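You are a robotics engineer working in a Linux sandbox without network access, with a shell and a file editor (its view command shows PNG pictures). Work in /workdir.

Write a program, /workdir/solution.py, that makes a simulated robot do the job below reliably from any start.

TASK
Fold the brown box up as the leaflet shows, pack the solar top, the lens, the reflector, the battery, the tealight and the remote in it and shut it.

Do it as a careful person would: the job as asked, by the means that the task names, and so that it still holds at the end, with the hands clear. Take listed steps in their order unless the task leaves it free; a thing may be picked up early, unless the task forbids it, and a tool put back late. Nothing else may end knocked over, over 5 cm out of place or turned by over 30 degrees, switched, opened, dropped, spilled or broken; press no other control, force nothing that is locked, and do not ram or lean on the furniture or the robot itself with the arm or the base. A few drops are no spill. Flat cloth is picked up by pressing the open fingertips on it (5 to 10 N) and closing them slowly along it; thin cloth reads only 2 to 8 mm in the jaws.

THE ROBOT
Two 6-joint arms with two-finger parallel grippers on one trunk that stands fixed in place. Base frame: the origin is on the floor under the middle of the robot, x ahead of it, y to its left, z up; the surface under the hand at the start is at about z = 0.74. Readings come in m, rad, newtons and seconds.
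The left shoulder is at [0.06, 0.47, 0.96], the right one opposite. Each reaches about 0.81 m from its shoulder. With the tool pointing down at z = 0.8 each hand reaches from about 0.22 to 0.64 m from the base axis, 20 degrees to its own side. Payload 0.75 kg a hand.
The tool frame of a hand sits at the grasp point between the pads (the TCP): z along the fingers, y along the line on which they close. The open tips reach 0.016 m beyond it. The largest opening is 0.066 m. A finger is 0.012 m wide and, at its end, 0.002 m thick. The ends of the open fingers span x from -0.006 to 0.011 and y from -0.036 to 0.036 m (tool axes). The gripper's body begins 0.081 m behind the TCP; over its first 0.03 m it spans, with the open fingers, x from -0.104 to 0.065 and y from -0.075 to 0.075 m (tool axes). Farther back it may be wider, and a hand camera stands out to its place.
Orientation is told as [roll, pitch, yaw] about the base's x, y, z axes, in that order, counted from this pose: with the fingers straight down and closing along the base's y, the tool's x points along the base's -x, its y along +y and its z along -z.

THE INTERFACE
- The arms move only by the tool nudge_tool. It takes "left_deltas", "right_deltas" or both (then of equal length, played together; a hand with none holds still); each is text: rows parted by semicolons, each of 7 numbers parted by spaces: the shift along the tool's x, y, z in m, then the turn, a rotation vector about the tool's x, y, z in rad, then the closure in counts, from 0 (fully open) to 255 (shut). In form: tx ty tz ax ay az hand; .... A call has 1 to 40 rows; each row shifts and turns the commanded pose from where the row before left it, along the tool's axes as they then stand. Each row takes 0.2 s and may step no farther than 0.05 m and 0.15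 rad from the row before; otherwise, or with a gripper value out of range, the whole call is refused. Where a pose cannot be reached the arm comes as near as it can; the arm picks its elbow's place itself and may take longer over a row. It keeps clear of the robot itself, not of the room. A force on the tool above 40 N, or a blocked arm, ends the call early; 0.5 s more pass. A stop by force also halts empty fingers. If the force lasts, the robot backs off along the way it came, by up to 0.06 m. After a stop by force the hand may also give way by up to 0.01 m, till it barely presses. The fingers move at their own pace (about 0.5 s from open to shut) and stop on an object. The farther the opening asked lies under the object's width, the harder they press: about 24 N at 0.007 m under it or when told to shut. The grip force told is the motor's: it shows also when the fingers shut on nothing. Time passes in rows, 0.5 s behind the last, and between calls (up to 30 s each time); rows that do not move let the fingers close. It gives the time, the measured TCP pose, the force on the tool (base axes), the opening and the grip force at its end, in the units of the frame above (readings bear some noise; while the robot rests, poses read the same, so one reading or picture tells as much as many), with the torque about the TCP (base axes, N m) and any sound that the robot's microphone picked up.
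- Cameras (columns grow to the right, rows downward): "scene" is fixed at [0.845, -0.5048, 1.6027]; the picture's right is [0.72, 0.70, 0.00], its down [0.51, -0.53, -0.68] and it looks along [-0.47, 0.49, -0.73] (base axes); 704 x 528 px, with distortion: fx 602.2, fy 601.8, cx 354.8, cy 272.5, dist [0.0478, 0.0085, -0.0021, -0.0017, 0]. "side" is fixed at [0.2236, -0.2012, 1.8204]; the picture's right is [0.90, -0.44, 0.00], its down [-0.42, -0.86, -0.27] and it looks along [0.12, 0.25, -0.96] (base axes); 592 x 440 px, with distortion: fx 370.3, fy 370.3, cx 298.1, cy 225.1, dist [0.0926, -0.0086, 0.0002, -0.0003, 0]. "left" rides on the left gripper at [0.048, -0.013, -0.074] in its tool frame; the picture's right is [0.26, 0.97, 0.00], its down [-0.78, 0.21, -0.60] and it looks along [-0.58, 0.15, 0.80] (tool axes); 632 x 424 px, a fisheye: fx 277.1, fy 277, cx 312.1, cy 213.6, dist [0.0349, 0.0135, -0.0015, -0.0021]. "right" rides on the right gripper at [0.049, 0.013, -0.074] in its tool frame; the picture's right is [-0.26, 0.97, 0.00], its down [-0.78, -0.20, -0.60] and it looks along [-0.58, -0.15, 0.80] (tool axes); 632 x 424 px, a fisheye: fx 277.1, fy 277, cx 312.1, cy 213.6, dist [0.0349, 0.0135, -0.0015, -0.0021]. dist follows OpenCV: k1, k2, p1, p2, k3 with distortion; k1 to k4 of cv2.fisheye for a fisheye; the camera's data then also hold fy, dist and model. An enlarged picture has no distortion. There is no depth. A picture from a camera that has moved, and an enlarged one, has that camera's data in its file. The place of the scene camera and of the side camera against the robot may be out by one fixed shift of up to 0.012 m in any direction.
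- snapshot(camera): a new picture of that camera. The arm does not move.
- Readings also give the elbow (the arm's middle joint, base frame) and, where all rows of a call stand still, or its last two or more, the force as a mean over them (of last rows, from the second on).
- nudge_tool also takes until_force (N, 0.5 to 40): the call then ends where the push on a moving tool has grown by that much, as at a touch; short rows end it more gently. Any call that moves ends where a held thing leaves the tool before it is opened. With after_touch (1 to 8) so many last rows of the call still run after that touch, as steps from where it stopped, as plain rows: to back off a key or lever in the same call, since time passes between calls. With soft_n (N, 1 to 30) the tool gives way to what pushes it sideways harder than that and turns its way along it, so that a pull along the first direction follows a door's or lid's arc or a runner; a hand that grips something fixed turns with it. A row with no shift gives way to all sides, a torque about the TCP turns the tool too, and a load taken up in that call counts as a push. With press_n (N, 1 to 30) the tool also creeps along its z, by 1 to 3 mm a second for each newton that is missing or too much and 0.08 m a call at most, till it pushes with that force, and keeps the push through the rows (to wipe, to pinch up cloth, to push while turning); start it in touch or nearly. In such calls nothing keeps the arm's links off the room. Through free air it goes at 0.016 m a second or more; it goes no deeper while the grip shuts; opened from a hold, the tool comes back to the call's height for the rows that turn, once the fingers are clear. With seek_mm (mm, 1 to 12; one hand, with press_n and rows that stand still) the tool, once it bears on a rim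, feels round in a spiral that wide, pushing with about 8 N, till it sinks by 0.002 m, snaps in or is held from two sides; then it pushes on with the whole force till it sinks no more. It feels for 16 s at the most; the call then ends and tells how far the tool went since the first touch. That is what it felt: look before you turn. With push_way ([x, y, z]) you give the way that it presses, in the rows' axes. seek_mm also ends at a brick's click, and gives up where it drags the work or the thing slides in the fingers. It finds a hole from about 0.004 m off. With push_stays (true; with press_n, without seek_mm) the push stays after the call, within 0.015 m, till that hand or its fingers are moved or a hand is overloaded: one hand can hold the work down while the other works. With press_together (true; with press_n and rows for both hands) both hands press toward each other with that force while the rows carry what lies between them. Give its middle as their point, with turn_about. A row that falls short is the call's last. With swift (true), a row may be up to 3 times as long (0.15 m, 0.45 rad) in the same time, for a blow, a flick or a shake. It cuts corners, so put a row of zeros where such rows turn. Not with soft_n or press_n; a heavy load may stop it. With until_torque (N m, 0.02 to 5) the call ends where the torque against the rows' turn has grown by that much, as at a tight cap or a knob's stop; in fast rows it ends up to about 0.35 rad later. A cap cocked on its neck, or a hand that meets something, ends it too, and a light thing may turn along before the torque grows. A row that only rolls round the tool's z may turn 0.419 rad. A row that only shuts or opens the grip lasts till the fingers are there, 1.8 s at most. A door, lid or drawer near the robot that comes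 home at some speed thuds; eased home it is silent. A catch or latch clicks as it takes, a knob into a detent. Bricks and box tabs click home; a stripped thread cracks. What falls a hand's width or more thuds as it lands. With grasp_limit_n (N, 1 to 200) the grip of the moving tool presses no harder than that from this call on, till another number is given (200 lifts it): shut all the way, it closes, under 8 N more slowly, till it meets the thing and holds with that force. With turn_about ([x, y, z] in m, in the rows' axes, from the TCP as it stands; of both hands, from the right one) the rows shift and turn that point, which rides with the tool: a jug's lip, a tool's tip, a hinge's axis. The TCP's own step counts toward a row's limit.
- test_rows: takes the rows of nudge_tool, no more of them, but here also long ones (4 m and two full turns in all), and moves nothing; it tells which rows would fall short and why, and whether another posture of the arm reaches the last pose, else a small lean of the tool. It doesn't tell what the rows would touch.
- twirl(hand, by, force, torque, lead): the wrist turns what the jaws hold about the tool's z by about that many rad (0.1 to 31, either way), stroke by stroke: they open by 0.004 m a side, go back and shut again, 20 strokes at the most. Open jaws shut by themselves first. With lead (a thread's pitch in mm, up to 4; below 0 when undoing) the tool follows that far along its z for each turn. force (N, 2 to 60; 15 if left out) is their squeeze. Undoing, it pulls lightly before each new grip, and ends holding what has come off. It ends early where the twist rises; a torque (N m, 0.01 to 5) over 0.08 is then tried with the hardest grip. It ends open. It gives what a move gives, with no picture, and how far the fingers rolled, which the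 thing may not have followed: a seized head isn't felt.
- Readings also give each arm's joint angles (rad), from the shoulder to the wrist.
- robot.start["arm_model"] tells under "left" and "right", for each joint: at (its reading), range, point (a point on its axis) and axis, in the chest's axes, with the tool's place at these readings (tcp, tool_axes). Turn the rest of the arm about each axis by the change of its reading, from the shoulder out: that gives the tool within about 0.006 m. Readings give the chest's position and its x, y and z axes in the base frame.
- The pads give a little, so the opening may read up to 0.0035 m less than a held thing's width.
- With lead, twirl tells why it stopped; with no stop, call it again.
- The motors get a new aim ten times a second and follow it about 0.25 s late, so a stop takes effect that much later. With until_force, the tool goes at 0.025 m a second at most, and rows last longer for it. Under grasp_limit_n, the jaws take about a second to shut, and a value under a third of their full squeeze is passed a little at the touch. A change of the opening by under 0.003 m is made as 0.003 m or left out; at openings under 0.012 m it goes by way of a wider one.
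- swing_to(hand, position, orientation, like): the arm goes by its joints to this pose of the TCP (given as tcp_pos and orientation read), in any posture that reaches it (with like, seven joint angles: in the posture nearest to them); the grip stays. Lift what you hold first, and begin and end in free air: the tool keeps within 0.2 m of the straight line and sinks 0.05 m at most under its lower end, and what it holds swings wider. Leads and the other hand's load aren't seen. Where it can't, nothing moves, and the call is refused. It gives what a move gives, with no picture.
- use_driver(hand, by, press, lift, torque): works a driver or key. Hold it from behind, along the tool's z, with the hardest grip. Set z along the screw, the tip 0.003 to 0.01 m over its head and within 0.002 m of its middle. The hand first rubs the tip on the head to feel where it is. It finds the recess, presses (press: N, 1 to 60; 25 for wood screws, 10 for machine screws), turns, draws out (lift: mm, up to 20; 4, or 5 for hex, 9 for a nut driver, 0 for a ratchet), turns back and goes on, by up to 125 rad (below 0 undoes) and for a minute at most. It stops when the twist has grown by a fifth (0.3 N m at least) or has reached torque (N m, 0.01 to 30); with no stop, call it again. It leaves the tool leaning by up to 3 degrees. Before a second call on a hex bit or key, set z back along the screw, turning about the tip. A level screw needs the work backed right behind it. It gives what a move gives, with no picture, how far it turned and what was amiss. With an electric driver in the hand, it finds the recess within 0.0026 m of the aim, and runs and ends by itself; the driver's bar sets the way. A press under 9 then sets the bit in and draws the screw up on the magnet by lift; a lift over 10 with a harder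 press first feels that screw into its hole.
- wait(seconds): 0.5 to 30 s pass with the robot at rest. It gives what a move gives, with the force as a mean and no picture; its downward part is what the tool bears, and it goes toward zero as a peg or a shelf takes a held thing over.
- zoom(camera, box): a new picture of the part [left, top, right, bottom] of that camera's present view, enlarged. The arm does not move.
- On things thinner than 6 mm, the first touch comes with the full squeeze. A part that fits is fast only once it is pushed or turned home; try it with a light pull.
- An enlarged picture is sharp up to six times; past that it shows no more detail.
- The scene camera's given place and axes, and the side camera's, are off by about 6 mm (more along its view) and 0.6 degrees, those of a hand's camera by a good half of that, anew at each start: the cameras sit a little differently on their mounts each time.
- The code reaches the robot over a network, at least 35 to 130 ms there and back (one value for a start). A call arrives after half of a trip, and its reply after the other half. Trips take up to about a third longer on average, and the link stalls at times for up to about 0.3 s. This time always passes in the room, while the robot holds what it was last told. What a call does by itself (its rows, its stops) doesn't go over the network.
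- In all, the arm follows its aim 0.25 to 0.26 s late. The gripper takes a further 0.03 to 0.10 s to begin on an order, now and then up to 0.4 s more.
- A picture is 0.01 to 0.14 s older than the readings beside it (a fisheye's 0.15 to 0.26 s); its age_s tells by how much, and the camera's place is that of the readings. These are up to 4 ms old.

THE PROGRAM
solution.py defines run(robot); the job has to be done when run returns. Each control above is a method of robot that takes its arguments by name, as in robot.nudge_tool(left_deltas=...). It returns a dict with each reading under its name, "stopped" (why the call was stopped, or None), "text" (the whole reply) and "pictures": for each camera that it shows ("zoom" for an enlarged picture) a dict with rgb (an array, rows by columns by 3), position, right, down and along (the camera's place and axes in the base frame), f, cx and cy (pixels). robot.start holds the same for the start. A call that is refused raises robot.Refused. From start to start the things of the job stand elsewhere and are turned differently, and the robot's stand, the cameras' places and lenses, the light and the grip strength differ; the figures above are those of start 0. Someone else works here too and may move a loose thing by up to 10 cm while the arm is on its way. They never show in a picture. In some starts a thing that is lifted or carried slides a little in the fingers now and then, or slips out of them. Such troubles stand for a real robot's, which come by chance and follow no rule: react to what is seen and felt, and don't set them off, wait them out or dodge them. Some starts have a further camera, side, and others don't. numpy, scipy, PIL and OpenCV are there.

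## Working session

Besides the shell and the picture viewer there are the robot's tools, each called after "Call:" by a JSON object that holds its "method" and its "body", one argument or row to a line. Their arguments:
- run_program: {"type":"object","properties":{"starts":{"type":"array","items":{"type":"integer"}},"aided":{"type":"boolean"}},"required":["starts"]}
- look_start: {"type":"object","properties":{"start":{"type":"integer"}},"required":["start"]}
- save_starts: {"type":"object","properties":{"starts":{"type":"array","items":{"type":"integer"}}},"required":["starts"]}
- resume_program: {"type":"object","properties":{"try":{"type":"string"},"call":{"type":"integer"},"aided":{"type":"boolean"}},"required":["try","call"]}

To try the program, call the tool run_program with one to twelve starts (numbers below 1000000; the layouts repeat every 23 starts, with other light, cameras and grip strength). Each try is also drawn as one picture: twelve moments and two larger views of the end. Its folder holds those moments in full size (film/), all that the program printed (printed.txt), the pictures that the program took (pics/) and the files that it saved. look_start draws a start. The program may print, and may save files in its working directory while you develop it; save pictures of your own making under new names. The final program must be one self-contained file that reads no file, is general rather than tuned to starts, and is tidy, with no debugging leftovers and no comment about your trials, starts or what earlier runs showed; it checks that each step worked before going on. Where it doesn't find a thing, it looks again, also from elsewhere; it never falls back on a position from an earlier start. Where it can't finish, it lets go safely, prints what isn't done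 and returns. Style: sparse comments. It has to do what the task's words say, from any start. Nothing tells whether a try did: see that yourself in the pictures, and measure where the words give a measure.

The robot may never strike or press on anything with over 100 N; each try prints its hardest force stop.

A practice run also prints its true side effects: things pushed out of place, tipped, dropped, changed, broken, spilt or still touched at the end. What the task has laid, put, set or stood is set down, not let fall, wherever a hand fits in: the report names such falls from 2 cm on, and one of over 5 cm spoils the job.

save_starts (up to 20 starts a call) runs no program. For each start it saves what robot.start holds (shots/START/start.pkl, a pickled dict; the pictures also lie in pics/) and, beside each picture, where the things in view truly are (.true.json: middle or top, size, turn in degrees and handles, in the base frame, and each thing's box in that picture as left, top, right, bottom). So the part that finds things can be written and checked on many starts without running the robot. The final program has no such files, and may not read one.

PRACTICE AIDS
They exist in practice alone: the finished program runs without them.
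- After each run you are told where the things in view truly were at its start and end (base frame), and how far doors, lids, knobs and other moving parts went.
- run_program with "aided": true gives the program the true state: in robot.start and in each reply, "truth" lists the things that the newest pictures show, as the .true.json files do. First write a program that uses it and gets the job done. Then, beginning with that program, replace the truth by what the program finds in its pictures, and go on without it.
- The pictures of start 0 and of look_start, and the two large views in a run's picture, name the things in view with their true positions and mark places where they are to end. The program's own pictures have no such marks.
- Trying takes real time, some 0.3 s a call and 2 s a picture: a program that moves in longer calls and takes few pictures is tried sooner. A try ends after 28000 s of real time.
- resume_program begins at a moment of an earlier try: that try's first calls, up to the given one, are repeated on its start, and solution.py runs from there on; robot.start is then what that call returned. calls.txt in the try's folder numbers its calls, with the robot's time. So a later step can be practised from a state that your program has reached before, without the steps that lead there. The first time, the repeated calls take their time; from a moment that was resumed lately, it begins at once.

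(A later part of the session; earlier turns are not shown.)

```bash
cd /workdir/dev; cat a_core.py a_fold.py
```

```text
import numpy as np
import cv2
from scipy.ndimage import map_coordinates
from scipy.optimize import least_squares
from scipy.spatial.transform import Rotation

X, Y, Z = np.eye(3)
inv = np.linalg.inv
DOWN = np.diag([-1., 1., -1.])
UPPER_ARM, FOREARM, HAND = .3059, .3, .1998
UPPER_BEND = np.arctan2(.3, .06)
JOINT_LOW = np.array([-3.0, -1.78, .07, -3.0, -1.8, -3.0])
JOINT_HIGH = np.array([3.0, 1.19, 3.07, 3.0, 2.16, 3.0])
JOINT_FRICTION = np.array([.0035, .012, .0075, .004, .004, .004])
JOINT_STIFFNESS = np.array([110., 265., 230., 60., 80., 15.])
OPEN = .066


class Trouble(Exception):
    pass


def unit(v):
    v = np.asarray(v, float)
    return v / np.linalg.norm(v)


def polar(degrees):
    return np.array([np.cos(np.radians(degrees)), 0, np.sin(np.radians(degrees))])


def pose(R=np.eye(3), p=(0, 0, 0)):
    T = np.eye(4)
    T[:3, :3], T[:3, 3] = R, p
    return T


def shift(*p):
    return pose(p=np.hstack(p))


def rot(axis, degrees):
    return Rotation.from_rotvec(unit(axis) * np.radians(degrees)).as_matrix()


def turn(axis, degrees, about=(0, 0, 0)):
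    R = rot(axis, degrees)
    return pose(R, np.asarray(about) - R @ about)


def from_vector(v):
    return pose(Rotation.from_rotvec(v[3:]).as_matrix(), v[:3])


def to_vector(T):
    return np.r_[T[:3, 3], Rotation.from_matrix(T[:3, :3]).as_rotvec()]


def apply(T, points):
    return np.asarray(points, float) @ T[:3, :3].T + T[:3, 3]


def facing(z, y):
    """Tool axes with the fingers along z, closing as nearly along y as can be."""
    z = unit(z)
    y = unit(np.asarray(y, float) - np.dot(y, z) * z)
    return np.array([np.cross(y, z), y, z]).T


def fingertip(side=0, gap=0.):
    return np.array([.006, side * gap / 2, .016])


def tool_at(R, place, point=fingertip()):
    return pose(R, np.asarray(place, float) - R @ point)


class Arm:
    """Kinematics of one arm, its calibration and the state of its joints' friction."""

    def __init__(self, name, reply):
        self.name = name
        self.shoulder = np.array(reply['arm_model'][name]['point'][1]) + reply['chest position']
        self.signs = np.array([-1, 1, 1, -1, 1, -1]) if name == 'left' else np.ones(6)
        self.offsets, self.mount, self.eye = np.zeros(6), np.eye(4), None
        self.gap = reply[name + '_finger_gap']
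        self.trim = np.zeros(6)
        self.read(reply)
        self.restart()

    def read(self, reply):
        self.q = np.array(reply[self.name + '_joint angles'])[[0, 1, 3, 4, 5, 6]] * self.signs
        R = Rotation.from_euler('xyz', reply[self.name + '_orientation']).as_matrix() @ DOWN
        self.reading = pose(R, reply[self.name + '_tcp_pos'])
        self.opening = reply[self.name + '_finger_gap']

    def restart(self):
        self.sent, self.aim, self.way = self.reading, self.q, np.zeros(6)

    def forward(self, q):
        rise, dip = UPPER_BEND - q[1], q[1] + q[2] - np.pi / 2
        r = UPPER_ARM * np.cos(rise) + FOREARM * np.cos(dip)
        z = UPPER_ARM * np.sin(rise) - FOREARM * np.sin(dip)
        R = (Rotation.from_euler('ZY', [q[0], dip]) * Rotation.from_euler('XYX', q[3:])).as_matrix() @ rot(Y, 90)
        return pose(R, self.shoulder + [r * np.cos(q[0]), r * np.sin(q[0]), z] + HAND * R[:, 2])

    def true(self, q):
        return self.mount @ self.forward(q + self.offsets)

    def solve(self, T, near=None):
        """Joint readings that put the real tool at T, or None."""
        T = inv(self.mount) @ T
        w = T[:3, 3] - HAND * T[:3, 2] - self.shoulder
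        r, d = np.hypot(w[0], w[1]), np.linalg.norm(w)
        if not .1 < d < UPPER_ARM + FOREARM - .003:
            return None
        waist = np.arctan2(w[1], w[0])
        rise = np.arctan2(w[2], r) + np.arccos((UPPER_ARM ** 2 + d * d - FOREARM ** 2) / (2 * UPPER_ARM * d))
        dip = -np.arctan2(w[2] - UPPER_ARM * np.sin(rise), r - UPPER_ARM * np.cos(rise))
        M = Rotation.from_euler('ZY', [waist, dip]).as_matrix().T @ T[:3, :3] @ rot(Y, -90)
        a, b, c = Rotation.from_matrix(M).as_euler('XYX')
        if near is not None and np.cos(a - near[3]) < 0:
            a, b, c = a - np.copysign(np.pi, a), -b, c - np.copysign(np.pi, c)
        q = np.array([waist, UPPER_BEND - rise, dip + np.pi / 2 - UPPER_BEND + rise, a, b, c]) - self.offsets
        return q if np.all((q > JOINT_LOW) & (q < JOINT_HIGH)) else None

    def order(self, q):
        """The pose to command so that sag and friction leave the joints at q."""
        self.way = np.clip(self.way + (q - self.aim) / .001, -1, 1)
        self.aim = q
        upper, fore = UPPER_ARM * np.cos(UPPER_BEND - q[1]), FOREARM * np.sin(q[1] + q[2])
        sag = np.array([0, .004 + .045 * upper + .025 * fore, .025 * fore, 0, 0, 0])
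        return self.forward(q + JOINT_FRICTION * self.way - sag + self.trim)

    def pushing(self, T, force, point=fingertip()):
        """The pose to aim at so that the point of a tool held up at T pushes with that force."""
        q = self.solve(T, self.aim)
        if q is None:
            raise Trouble(f'the {self.name} hand cannot reach {np.round(T[:3, 3], 3)}')
        J = np.array([apply(self.true(q + e * 1e-5), point) - apply(T, point) for e in np.eye(6)]) / 1e-5
        return self.true(q + J @ force / JOINT_STIFFNESS)

    @property
    def now(self):
        return self.true(self.q)

    @property
    def goal(self):
        return self.true(self.aim)

    def tip(self, side=0):
        return apply(self.now, fingertip(side, self.opening))


class Rig:
    def __init__(self, robot):
        self.robot = robot
        self.left, self.right = self.arms = [Arm(name, robot.start) for name in ('left', 'right')]

    def call(self, control, **arguments):
        reply = getattr(self.robot, control)(**arguments)
        for arm in self.arms:
            arm.read(reply)
        return reply

    def swing(self, arm, T):
        q = arm.solve(T)
        if q is None:
            raise Trouble('a pose is out of reach')
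        sent = arm.order(q)
        angles = Rotation.from_matrix(sent[:3, :3] @ DOWN).as_euler('xyz')
        like = np.insert(q * arm.signs, 2, 0)
        self.call('swing_to', hand=arm.name, position=sent[:3, 3].tolist(), orientation=angles.tolist(), like=like.tolist())
        arm.sent = sent

    def move(self, ways, step=.03, **options):
        """Takes each arm through its waypoints: poses, or (pose, gap) pairs. False where a force stopped it."""
        ways = {arm: [w if isinstance(w, tuple) else (w, None) for w in way] for arm, way in ways.items()}
        length = max(map(len, ways.values()))
        last = {arm: (arm.goal, arm.gap, arm.aim) for arm in ways}
        plan = {arm: [] for arm in ways}
        for i in range(length):
            targets = {arm: way[min(i, len(way) - 1)] for arm, way in ways.items()}
            moves = {arm: to_vector(inv(last[arm][0]) @ targets[arm][0]) for arm in ways}
            count = max(max(np.linalg.norm(v[:3]) / step, np.linalg.norm(v[3:]) / min(.09, step * 10)) for v in moves.values())
            count = max(1, int(np.ceil(count - .01)))
            for arm, (T, gap) in targets.items():
                start, first_gap, q = last[arm]
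                gap = first_gap if gap is None else gap
                for t in np.arange(1, count + 1) / count:
                    q = arm.solve(start @ from_vector(moves[arm] * t), q)
                    if q is None:
                        raise Trouble(f'the {arm.name} hand cannot reach {np.round(T[:3, 3], 3)}')
                    plan[arm].append((q, first_gap + t * (gap - first_gap)))
                last[arm] = T, gap, q
        for i in range(0, len(plan[arm]), 40):
            texts = {}
            for arm, rows in plan.items():
                lines = []
                for q, arm.gap in rows[i:i + 40]:
                    sent = arm.order(q)
                    closure = int(np.clip(round(255 * (1 - arm.gap / OPEN)), 0, 255))
                    lines.append(' '.join(f'{v:.6f}' for v in to_vector(inv(arm.sent) @ sent)) + f' {closure}')
                    arm.sent = sent
                texts[arm.name + '_deltas'] = ';'.join(lines)
            reply = self.call('nudge_tool', **texts, **options)
            if reply['stopped']:
                print('stopped:', reply['stopped'])
                for arm in ways:
                    arm.restart()
                return False
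        return True

    def settle(self, arms, tolerance=.001, tries=4):
        """In free air: corrects what the friction model left over."""
        goals = {arm: arm.goal for arm in arms}
        for _ in range(tries):
            off = [arm for arm in arms if np.linalg.norm(apply(goals[arm], fingertip()) - arm.tip()) > tolerance]
            if not off:
                return
            for arm in off:
                arm.trim = np.clip(arm.trim + .8 * (arm.aim - arm.q), -.015, .015)
                arm.aim = arm.q
            self.move({arm: [goals[arm]] for arm in off})

    def look(self, camera, pause=.6):
        if pause:
            self.call('wait', seconds=pause)
        reply = self.robot.snapshot(camera=camera)
        arm = {a.name: a for a in self.arms}.get(camera)
        return View(reply['pictures'][camera], camera, arm)


def corner(side=0, gap=0.):
    """The fingertip's corner that is lowest when the hand leans towards its camera."""
    return np.array([.011, side * gap / 2, .016])


def hinge(x, y, heading):
    """A crease's frame on the flat blank: x runs out along the flap, z up."""
    return pose(rot(Z, heading), (x, y, CARD / 2))


def stance(arm, H, lean, tilt=0):
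    """Tool axes that close along H's x, point back along it by tilt and lean to the shoulder; and which finger is outermost."""
    side = np.sign((arm.shoulder - H[:3, 3]) @ H[:3, 1])
    return H[:3, :3] @ rot(Y, tilt) @ rot(X, -side * lean) @ rot(Z, -side * 90) @ DOWN, side


class Hold:
    """One hand that pins the card to the table."""

    def __init__(self, rig, arm, B, spot, lean=35, force=20, hover=.005):
        self.rig, self.arm, self.force, self.hover = rig, arm, force, hover
        self.T = tool_at(stance(arm, B, lean)[0], apply(B, [*spot, CARD]), corner())
        rig.move({arm: [(shift(0, 0, .09) @ self.T, .012)]})
        rig.move({arm: [shift(0, 0, hover) @ self.T]}, step=.02)
        rig.settle([arm], .002)

    def against(self, push):
        return self.arm.pushing(self.T, -.45 * push * [1, 1, 0] - self.force * Z, corner())

    def press(self):
        self.rig.move({self.arm: [self.against(0 * Z)]}, step=.005)
        return self

    def release(self, height=.09):
        self.rig.move({self.arm: [shift(0, 0, self.hover) @ self.T]}, step=.008)
        self.rig.move({self.arm: [shift(0, 0, height) @ self.T]})


class Fold:
    """One hand that pushes a flap over, from where its rim stands a little off the table."""

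    def __init__(self, rig, arm, H, reach, start, shut=False, lean=35):
        self.rig, self.arm, self.H, self.reach, self.start, self.shut = rig, arm, H, reach, start, shut
        if shut:
            self.R, self.side = stance(arm, H @ turn(Z, 90), lean)[0], 0
            self.slope, self.depth, self.floor = 110 - lean, .011, .01 * np.sin(np.radians(lean))
        else:
            self.R, self.side = stance(arm, H, lean, 8)
            self.slope, self.depth, self.floor = 75, .008, 0
        outside = self.tool(start, .008 * X)
        rig.move({arm: [(shift(0, 0, .09) @ outside, self.gap(start))]})
        rig.move({arm: [outside]}, step=.015)
        rig.settle([arm], .0015)
        rig.move({arm: [self.tool(start)]}, step=.004)

    def gap(self, angle):
        return 0 if self.shut else np.interp(angle, [30, 60], [OPEN, .025])

    def point(self, angle):
        return corner(self.side, self.gap(angle)) - self.shut * np.interp(angle, [120, 135], [.01, 0]) * X

    def place(self, angle):
        edge, face = self.reach * polar(angle) - CARD / 2 * polar(angle + 90), polar(max(angle, self.slope))
        return edge - face * min(self.depth, (edge[2] - self.floor) / face[2])

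    def tool(self, angle, off=0 * X):
        return tool_at(self.R, apply(self.H, self.place(angle) + off), self.point(angle))

    def push(self, hold, top):
        rig, arm, bias, angle = self.rig, self.arm, 0 * X, self.start
        for goal in [*np.arange(angle + 2, top - 3, 10), top, top, top]:
            ways = {arm: [], hold.arm: []}
            for angle in (angle + goal) / 2, goal:
                way = polar(max(angle + 90, 160))
                force = self.H[:3, :3] @ way * min(2.5 + .135 * angle, 7) / (way @ polar(angle + 90))
                ways[arm].append((arm.pushing(self.tool(angle, bias), force, self.point(angle)), self.gap(angle)))
                ways[hold.arm].append(hold.against(force))
            if not rig.move(ways, step=.005):
                break
            if goal == top:
                rig.call('wait', seconds=4)
            miss = apply(inv(self.H) @ arm.now, self.point(angle)) - self.place(angle)
            bias = bias - .6 * miss
            note(rig, f' a {angle} e {1000*miss@polar(angle):.1f} {1000*miss@polar(angle+90):.1f} b {1000*bias@polar(angle):.1f} {1000*bias@polar(angle+90):.1f}', WATCH)
        back = [self.tool(a) for a in np.arange(angle, .5 * top, -10)] + [self.tool(.5 * top, .008 * X)]
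        rig.move({arm: back + [shift(0, 0, .05) @ back[-1]], hold.arm: [hold.against(0 * Z)]}, step=.008)


def tip_up(rig, arm, B, sy, top=42):
    """Takes the near side and tips the tray about the crease of the wall that the other hand pins, which then stays a little raised."""
    T = tool_at(stance(arm, B, 25)[0], apply(B, [-.1015, -sy * .065, .028]))
    rig.move({arm: [(shift(0, 0, .07) @ T, .03)]})
    rig.move({arm: [T]}, step=.015)
    rig.settle([arm], .002)
    rig.move({arm: [(T, 0), T, T]})

    def tipped(angle):
        return B @ turn(X, -sy * angle, [0, sy * .1065, CARD / 2]) @ inv(B) @ T

    rig.move({arm: [arm.pushing(tipped(a), 2 * Z) for a in np.linspace(0, top, 8)]}, step=.012)
    rig.call('wait', seconds=6)
    note(rig, f'tipped gap {1000*arm.opening:.1f}', 'wall|side')
    rig.move({arm: [tipped(a) for a in np.linspace(top, 10, 6)]}, step=.012)
    rig.move({arm: [(tipped(10), .03), tipped(10), shift(0, 0, .06) @ tipped(10)]})


def finger_hull(R, side, gap, depth):
    """Corners of the part of a finger that lies less than depth above its tip, from the tip."""
    tip = (np.array([[x, side * (gap / 2 + y), .016] for x in (.001, .011) for y in (0, .002)]) - corner(side, gap)) @ R.T
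    root = (np.array([[x, side * (gap / 2 + y), -.049] for x in (-.027, .029) for y in (.008, .027)]) - corner(side, gap)) @ R.T
    return np.vstack([tip, tip + (root - tip) * ((depth - tip[:, 2:]) / (root - tip)[:, 2:])])


def fold_ear(rig, arm, B, sx, sy, top=158, start=-25):
    """Swings an ear of an upright side inwards, pushing low on it so that the side stays up."""
    pivot = np.array([sx * .1015, sy * .103, 0])
    R, side = stance(arm, B @ hinge(*pivot[:2], 90 - 90 * sx), 25)
    point = corner(side, OPEN)

    def push(angle):
        return np.array([-sx * np.cos(np.radians(angle)), -sy * np.sin(np.radians(angle)), 0])

    def place(angle, clear=0):
        along = np.array([-sx * np.sin(np.radians(angle)), sy * np.cos(np.radians(angle)), 0])
        height = np.interp(angle, [60, 120], [.012, .028])
        hull = finger_hull(B[:3, :3].T @ R, side, OPEN, .048 - height)
        reaches = hull @ push(angle)
        touch = np.average(hull, 0, np.exp(reaches / .002))
        return pivot + (.043 - touch @ along) * along - (reaches.max() + CARD / 2 + clear) * push(angle) + height * Z

    def tool(angle, clear=0, off=0 * X):
        return tool_at(R, apply(B, place(angle, clear) + off), point)

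    rig.move({arm: [(shift(0, 0, .06) @ tool(start, .008), OPEN), tool(start, .008)]}, step=.015)
    rig.settle([arm], .002)
    bias, angle = 0 * X, start
    for goal in [*np.arange(20, top - 5, 30), top, top, top]:
        angles = np.linspace(angle, goal, 4)[1:]
        rig.move({arm: [arm.pushing(tool(a, 0, bias), B[:3, :3] @ push(a) * np.clip(a / 20, 0, 2), point) for a in angles]}, step=.006)
        angle = goal
        if goal == top:
            rig.call('wait', seconds=3)
        miss = apply(inv(B) @ arm.now, point) - place(angle)
        bias = bias - .6 * miss
        note(rig, f' a {angle} e {1000*miss}', ('N' if sx<0 else 'F')+'('+('f' if sy>0 else 'b')+'ear|side)')
        if np.linalg.norm(miss) > .01:
            break
    back = [tool(a) for a in np.arange(angle, 80, -10)] + [tool(80, .004)]
    rig.move({arm: back + [shift(0, 0, .06) @ back[-1]]}, step=.01)
```

```bash
cd /workdir/dev; cat x_dev.py off.py dry.py mk.sh x13.py x10.py
```

```text
import pickle, os
np.set_printoptions(linewidth=200, suppress=True, precision=1)
class Spy:
    def __init__(s, robot, n=0): s.r=robot; s.n=n; s.start=robot.start; s.Refused=robot.Refused; s.truth={}; s.note(robot.start)
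    def note(s, r):
        for t in r.get('truth',[]) or []: s.truth[t['name']]=t
        s.fresh={t['name'] for t in r.get('truth',[]) or []}; s.last=r
    def __getattr__(s, k):
        def f(**kw):
            r=getattr(s.r,k)(**kw); s.n+=1; s.note(r); return r
        return f
def short(n): return n[10:].replace('right','N').replace('left','F').replace(' ','').replace('front','f').replace('back','b')
def ang(g): return ' '.join(f"{short(n)}={t['now']:.1f}" for n,t in g.robot.truth.items() if 'now' in t and abs(t['now'])>.5 and n in g.robot.fresh)
def truebox(g):
    t=g.robot.truth['brown box']; return pose(rot(Z,t['yaw']+180),[*t['centre'][:2],.74])
def tell(g,tag,*arms):
    B=inv(truebox(g)); t=g.robot.truth['brown box']; s=tag
    for a in arms:
        s+=f" {a.name[0]} tip {1000*apply(B,a.tip())} off {1000*(a.tip()-apply(a.goal,fingertip()))} F {np.round(g.robot.last[a.name+'_ft_force'])} gap {1000*a.opening:.0f}"
    print(s,'|',ang(g),'| box',t['centre'],t['yaw'],t['tilt'])
def save(g,name):
    r=g.robot; g.robot=None; pickle.dump((g,r.n),open(name+'.pkl','wb')); g.robot=r; print('saved',name,'call',r.n)
class U(pickle.Unpickler):
    def find_class(s,m,n): return globals()[n] if n in globals() and isinstance(globals()[n],type) else super().find_class(m,n)
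def load(robot,path):
    d,n=pickle.load(open('/workdir/runs/'+path+'.pkl','rb'))
    def mk(o):
        if isinstance(o,dict) and '__cls' in o:
            if id(o) not in seen:
                x=seen[id(o)]=object.__new__(globals()[o['__cls']]); x.__dict__.update({k:mk(v) for k,v in o.items() if k!='__cls'})
            return seen[id(o)]
        if isinstance(o,(list,tuple)): return type(o)(mk(v) for v in o)
        if isinstance(o,dict): return {k:mk(v) for k,v in o.items()}
        return o
    seen={}; g=mk(d); g.robot=Spy(robot,n); return g
def save(g,name):
    seen={}
    def un(o):
        if isinstance(o,Spy): return None
        if type(o).__name__ in globals() and isinstance(o,globals()[type(o).__name__]) and hasattr(o,'__dict__'):
            if id(o) not in seen:
                x=seen[id(o)]={'__cls':type(o).__name__}; x.update({k:un(v) for k,v in o.__dict__.items()})
            return seen[id(o)]
        if isinstance(o,(list,tuple)): return type(o)(un(v) for v in o)
        if isinstance(o,dict): return {k:un(v) for k,v in o.items()}
        return o
    pickle.dump((un(g),g.robot.n),open(name+'.pkl','wb')); print('saved',name,'call',g.robot.n)
def aided_calibration(g):
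    B=truebox(g)
    g.swing(g.right,pose(DOWN,[.3,-.45,1.0]))
    for arm,sg in ((g.left,1),(g.right,-1)):
        S=[]
        for yaw,lean,side,p in ((60,25,0,(.36,.1,.9)),(90,45,0,(.40,.02,.84)),(0,30,10,(.3,.05,.88)),(-30,20,-10,(.3,0,.92)),(120,35,20,(.5,.1,.87)),(160,30,10,(.5,.12,.92)),(90,10,-15,(.4,.12,.85)),(45,10,20,(.38,.08,.86))):
            R=rot(X,-sg*lean)@rot(Y,-side)@rot(Z,-sg*yaw)@DOWN
            T=pose(R,np.array(p)*[1,sg,1]+[0,-.1*(sg<0),0])
            if S: g.move({arm:[T]})
            else: g.swing(arm,T)
            v=g.look(arm.name); C,H,n=sight_blank(v,inv(B)@v.T)
            e=to_vector(inv(v.T)@B@C)
            if n>40: S.append((v.q,B@C,whitener(H))); r=calibrate(arm,S)
            print(arm.name,n,1000*e,round((r**2).sum()))
        g.move({arm:[pose(DOWN,[.3,sg*.4,1.0])]})
        print(1000*arm.offsets,1000*to_vector(inv(arm.first_eye)@arm.eye))
def state(g): b=g.robot.truth['brown box']; return f"{ang(g)} box {b['centre'][:2]} {b['yaw']}"+(f" tilt {b['tilt']}" if b['tilt'] else '')
ARMLOG=[]
_read=Arm.read
def _logread(s,r):
    _read(s,r)
    if hasattr(s,'sent'): ARMLOG.append((s.name,s.sent,s.q,s.reading,r[s.name+'_ft_force'],r[s.name+'_ft_torque'],s.way))
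Arm.read=_logread
def savelog(): pickle.dump(ARMLOG,open('armlog.pkl','wb'))
import re
def note(g,text,only=''):
    b=g.robot.truth['brown box']
    print(text,*[w for w in ang(g).split() if re.search(only,w) and abs(float(w.split('=')[1]))>1],b['centre'][:2],b['yaw'],*(['tilt',b['tilt']] if b['tilt'] else []))
import glob
src=''.join(open(f).read() for f in sorted(glob.glob('/workdir/dev/a_*.py')))+open('/workdir/dev/x_dev.py').read()
exec(src)
np.set_printoptions(precision=3)
def start(s): return pickle.load(open(f'/workdir/shots/{s}/start.pkl','rb'))
class Fake:
    def __init__(s,n): s.start=start(n); s.Refused=Exception
def dist(arm,T): return np.linalg.norm(T[:3,3]-HAND*T[:3,2]-arm.shoulder)
"""dry.py xN.py : runs an experiment with ideal arms; reports reach margins and hand clearances"""
import sys,io,contextlib
from off import *
from scipy.spatial import cKDTree
def boxpts(lo,hi,h=.008):
    ax=[np.linspace(a,b,max(2,int((b-a)/h)+1)) for a,b in zip(lo,hi)]
    P=np.stack(np.meshgrid(*ax),-1).reshape(-1,3)
    return P[np.any(np.isclose(P,lo)|np.isclose(P,hi),1)]
def hand(arm,gap):
    s=-1 if arm.name=='left' else 1
    body=[boxpts((-.02,-.076,-.1),(.02,.076,-.072)),boxpts((-.034,-.04,-.19),(.034,.04,-.095)),boxpts((.039,s*.013-.014,-.097),(.065,s*.013+.014,-.074)),boxpts((-.104,-.026,-.14),(-.03,.026,-.085))]
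    f=[]
    for t in np.linspace(.12,1.3,14):
        u=min(t,1); z=.016-.065*t
        for sg in (1,-1):
            for x in np.linspace(.001-.028*u,.011+.018*u,5):
                for y in (gap/2+.008*u,gap/2+.002+.025*u): f.append((x,sg*y,z))
    return np.vstack(body),np.array(f)
LOG=[]; real={}
op=Arm.pushing
def pushing(s,T,F,point=fingertip()):
    A=op(s,T,F,point); real[s.name,tuple(np.round(A[:3,3],5))]=T; return A
Arm.pushing=pushing
def call(g,control,**kw):
    g.robot.n+=1; pts={}; row={}
    for a in g.arms:
        T=real.get((a.name,tuple(np.round(a.goal[:3,3],5))),a.goal); q=a.solve(T,a.aim); a.q=a.aim if q is None else q; a.opening=a.gap
        b,f=hand(a,a.gap); b=apply(T,b); f=apply(T,f); P=np.vstack([b,f]); pts[a]=P
        n=a.name[0]
        row[n+'.reach']=.603-dist(a,a.goal); row[n+'.joint']=min((a.aim-JOINT_LOW).min(),(JOINT_HIGH-a.aim).min()); row[n+'.q4']=abs(a.aim[4])
        row[n+'.bodyz']=b[:,2].min()-.74; row[n+'.fingerz']=f[:,2].min()-.74; low=P[P[:,2]<.86]
        if len(low): row[n+'.xmin']=low[:,0].min(); row[n+'.leaflet']=(.60+.6*(low[:,2]-.74)-low[:,0]).min()
    row['hands']=cKDTree(pts[g.left]).query(pts[g.right])[0].min()
    LOG.append(row); return {'stopped':None}
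Rig.call=call
def report(tag=''):
    keys=sorted({k for r in LOG for k in r}); sys.stderr.write(tag+' '+str(len(LOG))+' calls: '+' '.join(f"{k}={min(r.get(k,9) for r in LOG):.3f}" for k in keys)+'\n'); LOG.clear()
def save(g,name): report(name)
exec(open(sys.argv[1]).read())
BOX=[float(v) for v in sys.argv[2].split(',')] if len(sys.argv)>2 else [.422,-.088,2]
class T0(dict):
    def __missing__(s,k): return {'now':20.,'centre':[BOX[0],BOX[1],.741],'yaw':BOX[2]-180,'tilt':0}
class Zero(dict):
    def __missing__(s,k): return np.zeros(3)
ol=load
def load(robot,p):
    g=ol(robot,p); g.robot.truth=T0(); g.robot.last=Zero(); return g
try:
    with contextlib.redirect_stdout(io.StringIO()): run(Fake(7))
finally: report('end') if LOG else 0
#!/bin/bash
cd /workdir/dev; cat a_*.py x_dev.py "$@" > ../solution.py; python3 -c "import ast;ast.parse(open('../solution.py').read())"
WATCH='side'
def run(robot):
    global WATCH, note
    g=load(robot,'029_start7/two'); L,R=g.left,g.right; g.call('wait',seconds=.5); y=-.005
    loud=note; note=lambda g,t,o='': loud(g,t,o) if re.search(r' a 1[56]\d',t) or not t.startswith(' a') else 0
    B=truebox(g); hold=Hold(g,L,B,(-.07,y),35,20).press()
    Fold(g,R,B@hinge(.1015,y,0),.05,12).push(hold,162); hold.release(); note(g,'far')
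    B=truebox(g); hold=Hold(g,R,B,(.06,y-.01),30,20).press()
    Fold(g,L,B@hinge(-.1015,y,180),.05,12).push(hold,162); hold.release(); note(g,'near'); save(g,'sides')
    note=lambda g,t,o='': loud(g,t,o) if not t.startswith(' a') else 0
    B=truebox(g); hold=Hold(g,R,B,(0,-.08),30,15).press()
    fold_ear(g,L,truebox(g),-1,1); fold_ear(g,L,truebox(g),1,1); note(g,'ear'); hold.release()
    g.move({R:[shift(0,-.1,0)@R.goal]})
    B=truebox(g); hold=Hold(g,L,B,(0,.08),30,15).press()
    fold_ear(g,R,truebox(g),-1,-1); fold_ear(g,R,truebox(g),1,-1); note(g,'ear'); hold.release(); save(g,'ears')
    note=loud; WATCH='fwall|top|inner'
    B=truebox(g); hold=Hold(g,L,B,(0,.14),35,20).press(); tip_up(g,R,B,1); hold.release(); note(g,'tip'); save(g,'tip')
    B=truebox(g); f=Fold(g,L,B@shift(0,0,.002)@hinge(-.045,.161,90),.0525,20,True,38); note(g,'under',WATCH)
    hold=Hold(g,R,B,(.02,.13),40,20,.01); f.push(hold,135); hold.release(); note(g,'mid'); save(g,'mid')
def polar(a): return np.array([np.cos(np.radians(a)),0,np.sin(np.radians(a))])
def state(g): b=g.robot.truth['brown box']; return f"{ang(g)} box {b['centre']} {b['yaw']} {b['tilt']}"
def drag(g,B,G,spots):
    T=lambda a,C,z=CARD: tool_at(stance(a,C,25)[0],apply(C,[*spots[a],z]),corner())
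    g.move({a:[(T(a,B,.05),.02)] for a in spots}); g.move({a:[T(a,B,.008)] for a in spots},step=.015); g.settle(list(spots),.002)
    v=to_vector(inv(B)@G); way=unit(G[:3,3]-B[:3,3]); F=-12*Z+4*way
    g.move({a:[a.pushing(T(a,B),-12*Z,corner())] for a in spots},step=.005)
    g.move({a:[a.pushing(T(a,B@from_vector(v*t)),F,corner()) for t in (.1,.5,1)] for a in spots},step=.008); tell(g,'drag',*spots)
    g.move({a:[shift(0,0,.004)@a.now,shift(0,0,.05)@a.now] for a in spots},step=.01)
def biglift(g,H,arm,hold,reach,lean,al,Fn,top,floor=True):
    R0,s=stance(arm,H,lean,al); P=corner(s,OPEN)
    def where(): return apply(inv(H)@arm.now,P)
    def push(steps,step=.003,R=R0):
        F=[H[:3,:3]@np.array(f,float) for p,f in steps]
        return g.move({arm:[arm.pushing(tool_at(R,apply(H,p),P),f,P) for (p,_),f in zip(steps,F)],hold.arm:[hold.against(f) for f in F]},step=step)
    def t(tag): print(tag,1000*where(),state(g))
    g.move({arm:[(tool_at(R0,apply(H,[reach+.008,0,.06]),P),OPEN)]})
    g.move({arm:[tool_at(R0,apply(H,[reach+.006,0,.004]),P)]},step=.01)
    if floor:
        push([([reach+.005,0,-.0015],[0,0,-5])]); z0=where()[2]; t('down')
        push([([reach-.002,0,z0],[-4,0,-5])]); t('touch')
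    else:
        z0=0; push([([reach+.005,0,z0],[0,0,0])]); g.settle([arm]); push([([reach-.003,0,z0],[-2,0,0])]); t('touch')
    p0=where(); push([(p0,[-Fn,0,-3*floor])]); t('in'); p0=where(); a=0
    def at(a,k=1): return p0+reach*(polar(a)-X),k*(-Fn*polar(a)+(.5+.04*a)*polar(a+90))
    while a<top:
        steps=[at(a+2),at(a+5),at(a+10)]; a+=10
        push(steps,step=.006); e=where()-steps[-1][0]; t(f' a {a} e {1000*e@polar(a):.1f} {1000*e@polar(a+90):.1f}')
        if e@polar(a)<-.012: break
    g.call('wait',seconds=5)
    low=max(.5*(a-15),3)
    push([at(b,.6) for b in np.linspace(a,low,5)]+[(at(low)[0]+[.015,0,0],[0,0,0])],step=.01); t('released')
    g.move({arm:[shift(0,0,.03)@arm.goal]})
def squeeze(g,B,y,starts,top=150,reach=.05,al=8,lean=35):
    Hs={g.left:B@hinge(-.1015,y+.01,180),g.right:B@hinge(.1015,y-.01,0)}; u=polar(83-al); d=.007
    def place(a):
        if a<83-al: e=reach*polar(a)-.0015*polar(a+90); return e-u*min(d,e[2]/u[2])
        return (reach-d)*polar(a)-.0015*polar(a+90)
    gap=lambda a: np.interp(a,[30,60],[OPEN,.025])
    def T(arm,a,out=0):
        R,s=stance(arm,Hs[arm],lean,al); P=corner(s,gap(a)); return tool_at(R,apply(Hs[arm],place(a)+out*X),P),P
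    def where(arm,a): return apply(inv(Hs[arm])@arm.now,T(arm,a)[1])
    def t(tag): print(tag,*[f"{1000*where(m,a)} {np.round(g.robot.last[m.name+'_ft_force'])}" for m in Hs],state(g))
    a=starts
    g.move({m:[(shift(0,0,.05)@T(m,a,.008)[0],OPEN),T(m,a,.008)[0]] for m in Hs},step=.015); g.settle(list(Hs),.0015); extra={m:0 for m in Hs}
    g.move({m:[T(m,a)[0]] for m in Hs},step=.004); t('touch')
    while a<top:
        ways={m:[] for m in Hs}
        for _ in range(2):
            a=min(a+6,top)
            for m in Hs:
                Ta,P=T(m,a); size=extra[m]+3+.17*a; way=polar(a+90) if a>90 else -X/np.sin(np.radians(max(a,25)))
                ways[m].append((m.pushing(Ta,Hs[m][:3,:3]@way*size,P),gap(a)))
        ok=g.move(ways,step=.005); e={m:(where(m,a)-place(a))@polar(a+90) for m in Hs}
        for m in Hs: extra[m]-=400*(e[m] if a>115 else np.mean(list(e.values())))
        t(f' a {a} F {size:.0f} e {1000*np.array(list(e.values()))}')
        if not ok: break
    g.call('wait',seconds=12); t('held')
    g.move({m:[T(m,b)[0] for b in np.arange(a,75,-10)]+[T(m,80,.008)[0],shift(0,0,.05)@T(m,80,.008)[0]] for m in Hs},step=.008); t('rest')
def run(robot):
    g=load(robot,'024_start7/drag'); L,R=g.left,g.right; g.call('wait',seconds=.5)
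    drag(g,truebox(g),shift(.395,-.09,.74),{L:(0,.13),R:(0,-.22)}); print(state(g))
    B=truebox(g); y=-.015
    hold=Hold(g,L,B,(-.122,y),35); tell(g,'hold',L)
    biglift(g,B@hinge(-.1015,y,0),R,hold,.253,30,12,11,40)
    hold.release(.05); print(state(g)); save(g,'one')
    B=truebox(g)
    hold=Hold(g,R,B,(.122,y),30); tell(g,'hold',R)
    biglift(g,B@hinge(.1015,y,180),L,hold,.252,35,8,6,40,False)
    hold.release(.05); print(state(g)); save(g,'two')
    squeeze(g,truebox(g),y,10); save(g,'sides')
```

```bash
cd /workdir/dev; cat a_vis.py; ls ../runs | tail -5; ls ../start0/pics
```

```text
class View:
    """A picture with its camera. T is the camera's pose: x right, y down, z along."""

    def __init__(self, picture, name, arm=None):
        self.name, self.arm, self.rgb = name, arm, picture['rgb']
        self.model, self.dist = picture.get('model'), picture.get('dist')
        self.focal = np.array([picture['f'], picture.get('fy', picture['f'])])
        self.centre = np.array([picture['cx'], picture['cy']])
        u, _, v = np.linalg.svd(np.array([picture['right'], picture['down'], picture['along']]).T)
        self.T = pose(u @ v, picture['position'])
        if arm:
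            if arm.eye is None:
                arm.eye = arm.first_eye = inv(arm.reading) @ self.T
            self.q = arm.q
            self.T = arm.now @ arm.eye

    def project(self, points, T=None):
        p = apply(inv(self.T if T is None else T), points)
        xy, z = p[..., :2], p[..., 2:]
        if self.model == 'fisheye':
            r = np.linalg.norm(xy, axis=-1, keepdims=True) + 1e-12
            a = np.arctan2(r, z)
            xy = xy / r * a * np.polyval([*self.dist[::-1], 1], a * a)
        else:
            xy = xy / np.maximum(z, 1e-3)
            if self.model:
                k1, k2, p1, p2, k3 = self.dist
                x, y = xy[..., 0], xy[..., 1]
                r = x * x + y * y
                g = 1 + r * (k1 + r * (k2 + r * k3))
                xy = np.stack([x * g + 2 * p1 * x * y + p2 * (r + 2 * x * x), y * g + p1 * (r + 2 * y * y) + 2 * p2 * x * y], -1)
        return xy * self.focal + self.centre

    def inside(self, uv, margin=4):
        return np.all((uv > margin) & (uv < np.array(self.rgb.shape[1::-1]) - 1 - margin), -1)


def sample(image, uv):
    return map_coordinates(image, [uv[..., 1], uv[..., 0]], order=1, mode='nearest')


HALF_OUTLINE = [(0, .2135), (.039, .2135), (.040, .2165), (.071, .2165), (.073, .2135), (.0945, .2135), (.098, .1615), (.1045, .161),
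                (.140, .161), (.150, .141), (.150, .104), (.1515, .103), (.1515, -.103), (.150, -.104), (.150, -.141), (.140, -.161),
                (.1045, -.161), (.098, -.164), (.106, -.1665), (.113, -.1715), (.122, -.182), (.131, -.195), (.139, -.210), (.139, -.337),
                (.098, -.353), (.097, -.3605), (.091, -.3605), (.080, -.403), (0, -.403)]
CARD = .003


def outline(step=.006):
    """Points on the flat blank's upper rim, and the outward direction at each."""
    corners = np.array(HALF_OUTLINE + [(-x, y) for x, y in HALF_OUTLINE[-2:0:-1]])
    points, normals = [], []
    for a, b in zip(corners, np.roll(corners, -1, 0)):
        length = np.linalg.norm(b - a)
        if length > .009:
            count = int(length / step)
            for t in (np.arange(count) + .5) / count:
                points.append([*(a + t * (b - a)), CARD])
                normals.append(unit([a[1] - b[1], b[0] - a[0], 0]))
    return np.array(points), np.array(normals)


def sight_blank(view, T, spans=(30, 25, 20, 12, 6, 3, 3)):
    """The camera's pose against the flat blank, from the guess T, with its information matrix and the count of rim points that fit."""
    rgb = view.rgb.astype(np.float32)
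    brown, grey = cv2.GaussianBlur(rgb[..., 0] - rgb[..., 2], (0, 0), .7), rgb.mean(2)
    rim, outward = outline()
    for span in spans:
        uv = view.project(rim, T)
        along = view.project(rim + 1e-4 * np.cross(Z, outward), T) - uv
        normal = along[:, ::-1] * [1, -1] / np.linalg.norm(along, axis=1)[:, None]
        normal *= np.sign((normal * (view.project(rim + 1e-4 * outward, T) - uv)).sum(1))[:, None]
        s = np.arange(-span - 4, span + 4.01, .5)
        line = uv[:, None] + s[None, :, None] * normal[:, None]
        b, g = sample(brown, line), sample(grey, line)
        drop = (b[:, 6:-10] - b[:, 10:-6]) * (g[:, 16:] > .6 * g[:, :-16])
        i, k = np.arange(len(uv)), np.clip(drop.argmax(1), 1, drop.shape[1] - 2)
        before, peak, after = drop[i, k - 1], drop[i, k], drop[i, k + 1]
        found = s[8 + k] + .5 * np.clip(.5 * (before - after) / np.minimum(before - 2 * peak + after, -1e-6), -1, 1)
        ok = (peak > 12) & view.inside(uv)
        target = (uv + found[:, None] * normal)[ok]

        def misses(T):
            return ((view.project(rim[ok], T) - target) * normal[ok]).sum(1)

        for _ in range(5):
            r = misses(T)
            J = np.array([(misses(T @ from_vector(e * 1e-5)) - r) / 1e-5 for e in np.eye(6)]).T
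            weighted = J.T / (1 + (r / max(span / 6, .5)) ** 2)
            T = T @ from_vector(-np.linalg.solve(weighted @ J + np.diag([10] * 3 + [.3] * 3) * span ** 2, weighted @ r))
    return T, weighted @ J, int((abs(r) < 1).sum())


def whitener(information):
    spread = inv(information + np.eye(6)) + np.diag([.0004 ** 2] * 3 + [.002 ** 2] * 3)
    return np.linalg.cholesky(inv(spread)).T


def calibrate(arm, sightings):
    """Fits the arm's joint offsets, mount and camera mount to (joints, camera pose, whitener) triples."""
    spread = np.r_[[.035] * 6, [.008] * 3, [.005] * 3, [.003] * 3, [.006] * 3]

    def misses(x):
        v = x * spread
        arm.offsets = v[:6]
        arm.mount = shift(arm.shoulder) @ from_vector(v[6:12]) @ shift(-arm.shoulder)
        arm.eye = arm.first_eye @ from_vector(v[12:])
        return np.concatenate([W @ to_vector(inv(T) @ arm.true(q) @ arm.eye) for q, T, W in sightings] + [x])

    fit = least_squares(misses, np.zeros(18), loss='soft_l1', f_scale=2)
    return misses(fit.x)
029_start7
030_start7
031_start7
032_start7
033_start7
000_left.json
000_left.png
000_right.json
000_right.png
000_scene.json
000_scene.png
000_side.json
000_side.png
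```

View /workdir/start0/pics/000_scene.png

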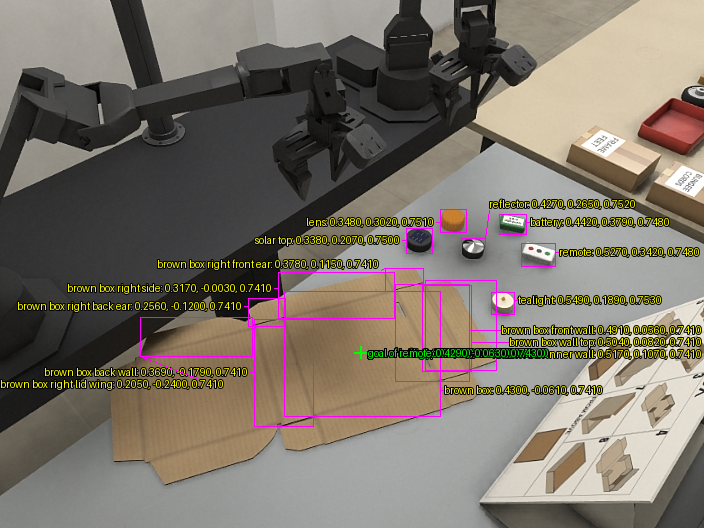

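```bash
cd /workdir/dev; sed -i 's/^from off import \*/exec(open("\/workdir\/dev\/off.py").read())/' dry.py; python3 dry.py x13.py .402,-.096,-1; ./mk.sh x13.py
```

```text
sides 61 calls: hands=0.025 l.bodyz=0.046 l.fingerz=0.007 l.joint=0.217 l.leaflet=0.233 l.q4=0.224 l.reach=0.069 l.xmin=0.188 r.bodyz=0.049 r.fingerz=0.007 r.joint=0.183 r.leaflet=0.028 r.q4=0.679 r.reach=0.050 r.xmin=0.385
ears 63 calls: hands=0.046 l.bodyz=0.054 l.fingerz=0.009 l.joint=0.159 l.leaflet=0.079 l.q4=0.426 l.reach=0.026 l.xmin=0.238 r.bodyz=0.054 r.fingerz=0.009 r.joint=0.485 r.leaflet=0.083 r.q4=0.405 r.reach=0.137 r.xmin=0.233
tip 12 calls: hands=0.050 l.bodyz=0.046 l.fingerz=0.008 l.joint=0.408 l.leaflet=0.161 l.q4=0.486 l.reach=0.134 l.xmin=0.329 r.bodyz=0.085 r.fingerz=0.032 r.joint=0.594 r.leaflet=0.187 r.q4=0.402 r.reach=0.085 r.xmin=0.222
mid 25 calls: hands=0.013 l.bodyz=0.041 l.fingerz=0.008 l.joint=0.576 l.leaflet=0.202 l.q4=0.436 l.reach=0.172 l.xmin=0.284 r.bodyz=0.037 r.fingerz=0.008 r.joint=0.211 r.leaflet=0.140 r.q4=0.603 r.reach=0.081 r.xmin=0.347
```

Call:
{"method": "resume_program", "body": {
  "try": "029_start7",
  "call": 113,
  "aided": true
}}

```text
start 7: the program ran to its end; ended at 517 s after 181 calls; force stops 0; side effects: none; picture: runs/034_start7/film.png
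truly, at the start (base frame, m): brown box middle [0.462, -0.051, 0.741], turned -179.0 degrees; solar top middle [0.328, 0.237, 0.75], turned 12.0 degrees; brown box inside top [0.462, -0.053, 0.743], turned -179.0 degrees; lens middle [0.311, 0.319, 0.751], turned 13.0 degrees; reflector middle [0.423, 0.219, 0.752], turned 0.0 degrees; battery middle [0.46, 0.361, 0.748], turned 7.0 degrees; tealight middle [0.532, 0.234, 0.753], turned 45.0 degrees; remote middle [0.632, 0.242, 0.748], turned 14.0 degrees; brown box right front ear middle [0.332, 0.079, 0.741], turned to -0.0 degrees (shut 90.0, open 0.0); brown box right side middle [0.335, -0.054, 0.741], turned to 0.0 degrees (shut 90.0, open 0.0); brown box inner wall middle [0.458, 0.138, 0.741], turned to 0.0 degrees (shut 90.0, open 0.0); brown box wall top middle [0.459, 0.11, 0.741], turned to -0.0 degrees (shut 90.0, open 0.0); brown box front wall middle [0.459, 0.081, 0.741], turned to -0.0 degrees (shut 90.0, open 0.0); brown box right back ear middle [0.337, -0.185, 0.741], turned to 0.0 degrees (shut 90.0, open 0.0); brown box left front ear middle [0.586, 0.084, 0.741], turned to -0.0 degrees (shut 90.0, open 0.0); brown box back wall middle [0.464, -0.184, 0.741], turned to -0.0 degrees (shut 90.0, open 0.0)
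truly, at the end (base frame, m): brown box middle [0.414, -0.112, 0.742], turned -179.0 degrees; solar top middle [0.328, 0.237, 0.75], turned 12.0 degrees; brown box inside top [0.414, -0.114, 0.743], turned -179.0 degrees; lens middle [0.311, 0.319, 0.751], turned 13.0 degrees; reflector middle [0.423, 0.219, 0.752], turned 0.0 degrees; battery middle [0.46, 0.361, 0.748], turned 7.0 degrees; tealight middle [0.532, 0.234, 0.753], turned 45.0 degrees; remote middle [0.632, 0.242, 0.748], turned 14.0 degrees; brown box inner wall middle [0.411, 0.056, 0.778], turned to 1.4 degrees (shut 90.0, open 0.0); brown box wall top middle [0.411, 0.047, 0.751], turned to 62.6 degrees (shut 90.0, open 0.0); brown box left front ear middle [0.488, -0.006, 0.771], turned to 87.9 degrees (shut 90.0, open 0.0); brown box front wall middle [0.411, 0.02, 0.745], turned to 6.8 degrees (shut 90.0, open 0.0); brown box right front ear middle [0.34, -0.012, 0.767], turned to 92.5 degrees (shut 90.0, open 0.0); brown box left side middle [0.519, -0.11, 0.767], turned to 82.2 degrees (shut 90.0, open 0.0); brown box right side middle [0.313, -0.114, 0.767], turned to 90.2 degrees (shut 90.0, open 0.0); brown box left back ear middle [0.493, -0.214, 0.771], turned to 89.3 degrees (shut 90.0, open 0.0)
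truly, parts that move: brown box right front ear turns from 90 (shut) to 0 (open) degrees: -0 at the start, -56.3 to 158 on the way, 92.5 at the end; brown box right side turns from 90 (shut) to 0 (open) degrees: 0 at the start, 0 to 153.9 on the way, 90.2 at the end; brown box inner wall turns from 90 (shut) to 0 (open) degrees: 0 at the start, 0 to 13.7 on the way, 1.4 at the end; brown box wall top turns from 90 (shut) to 0 (open) degrees: -0 at the start, -0 to 107 on the way, 62.6 at the end; brown box front wall turns from 90 (shut) to 0 (open) degrees: -0 at the start, -0.1 to 42.7 on the way, 6.8 at the end; brown box right back ear turns from 90 (shut) to 0 (open) degrees: 0 at the start, -56.2 to 155.5 on the way, 90.9 at the end; brown box left front ear turns from 90 (shut) to 0 (open) degrees: -0 at the start, -62.9 to 154.6 on the way, 87.9 at the end; brown box back wall turns from 90 (shut) to 0 (open) degrees: -0 at the start, -3.2 to 0.1 on the way, -0 at the end
 a 154 e -2.7 -8.2 b 3.7 -3.5 Fside=139.0 Nside=13.6 [0.402, -0.096] 179.0
 a 162 e -2.9 -7.3 b 5.0 0.4 Fside=146.9 Nside=13.6 [0.402, -0.096] 179.0
 a 162 e -1.7 -1.9 b 6.0 1.5 Fside=155.4 Nside=13.6 [0.402, -0.096] 179.0
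 a 162 e -1.4 -1.2 b 6.8 2.3 Fside=156.0 Nside=13.6 [0.401, -0.096] 179.0
far Fside=92.8 Nside=13.6 Fbear=-34.0 Ffear=-34.0 [0.401, -0.096] 179.0
 a 154 e 0.0 -3.7 b 3.2 4.1 Fside=92.6 Nside=142.6 [0.405, -0.097] 179.0
 a 162 e 1.9 -1.5 b 2.6 4.5 Fside=92.6 Nside=153.8 [0.407, -0.099] 179.0
 a 162 e 0.8 -2.2 b 2.1 5.8 Fside=92.6 Nside=153.4 [0.407, -0.099] 179.0
 a 162 e 0.3 -1.9 b 1.9 7.0 Fside=92.6 Nside=153.9 [0.407, -0.099] 179.0
near Fside=92.6 Nside=88.3 Fbear=-33.9 Nbear=-30.5 Ffear=-33.9 Nfear=-30.6 [0.406, -0.099] 179.0
saved sides call 181
ear Nside=82.4 Nbear=-30.5 Ffear=90.0 Nfear=93.5 [0.407, -0.098] 179.0
ear Fbear=89.5 Nbear=91.0 Ffear=89.9 Nfear=93.4 [0.407, -0.098] 179.0
saved ears call 252
tipped gap 2.0 Nside=90.1 bwall=-3.2 fwall=42.7 walltop=1.2 [0.406, -0.07] 179.0 tilt 43
tip Nside=90.2 Nbear=91.0 Ffear=89.1 Nfear=92.6 fwall=7.7 walltop=1.2 [0.407, -0.099] 179.0
saved tip call 264
under fwall=8.8 [0.408, -0.106] 179.0
 a 22 e -3.9 5.5 b 2.4 -3.3 walltop=11.7 innerwall=10.7 [0.409, -0.11] -180.0
 a 32 e -0.7 2.9 b 2.2 -5.4 walltop=14.5 innerwall=12.8 [0.409, -0.11] -180.0
 a 42 e -0.9 -0.8 b 1.7 -5.2 walltop=18.8 innerwall=13.6 [0.409, -0.11] -180.0
 a 52 e -0.0 -0.4 b 0.8 -5.2 walltop=28.4 innerwall=13.7 [0.409, -0.11] -180.0
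 a 62 e 1.3 0.3 b -0.9 -5.4 walltop=38.2 innerwall=13.7 [0.409, -0.11] -180.0
 a 72 e 1.0 1.0 b -2.4 -5.7 walltop=49.0 innerwall=13.6 [0.409, -0.11] -180.0
 a 82 e -1.6 -1.1 b -2.5 -4.6 walltop=54.6 innerwall=13.6 [0.409, -0.11] -180.0
 a 92 e -0.8 -0.8 b -2.7 -3.6 walltop=63.1 innerwall=13.2 [0.41, -0.11] -180.0
 a 102 e -0.4 -0.7 b -3.0 -2.7 walltop=72.3 innerwall=12.5 [0.41, -0.11] -180.0
 a 112 e -2.8 -1.3 b -1.8 -1.3 walltop=80.0 innerwall=11.9 [0.41, -0.11] -180.0
 a 122 e -2.5 -0.5 b -0.5 -0.7 walltop=92.7 innerwall=11.1 [0.41, -0.11] -180.0
 a 135 e -6.2 -2.4 b 3.1 0.9 walltop=106.7 innerwall=7.8 [0.411, -0.111] -179.0
 a 135 e -5.3 -1.6 b 6.3 1.9 walltop=106.9 innerwall=7.4 [0.413, -0.112] -179.0
 a 135 e -3.9 -1.7 b 8.6 2.9 walltop=107.0 innerwall=7.2 [0.414, -0.112] -179.0
mid Fside=82.2 Nside=90.2 Fbear=89.3 Ffear=87.9 Nfear=92.5 fwall=6.8 walltop=62.6 innerwall=1.4 [0.414, -0.112] -179.0
saved mid call 294
```

```bash
cd /workdir
ls runs/034_start7 runs/034_start7/film
```

```text
runs/034_start7:
calls.txt
ears.pkl
film
film.png
mid.pkl
printed.txt
sides.pkl
solution.py
tip.pkl

runs/034_start7/film:
00_186s.png
01_208s.png
02_221s.png
03_250s.png
04_281s.png
05_313s.png
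06_331s.png
07_371s.png
08_413s.png
09_462s.png
10_487s.png
11_517s.png
```

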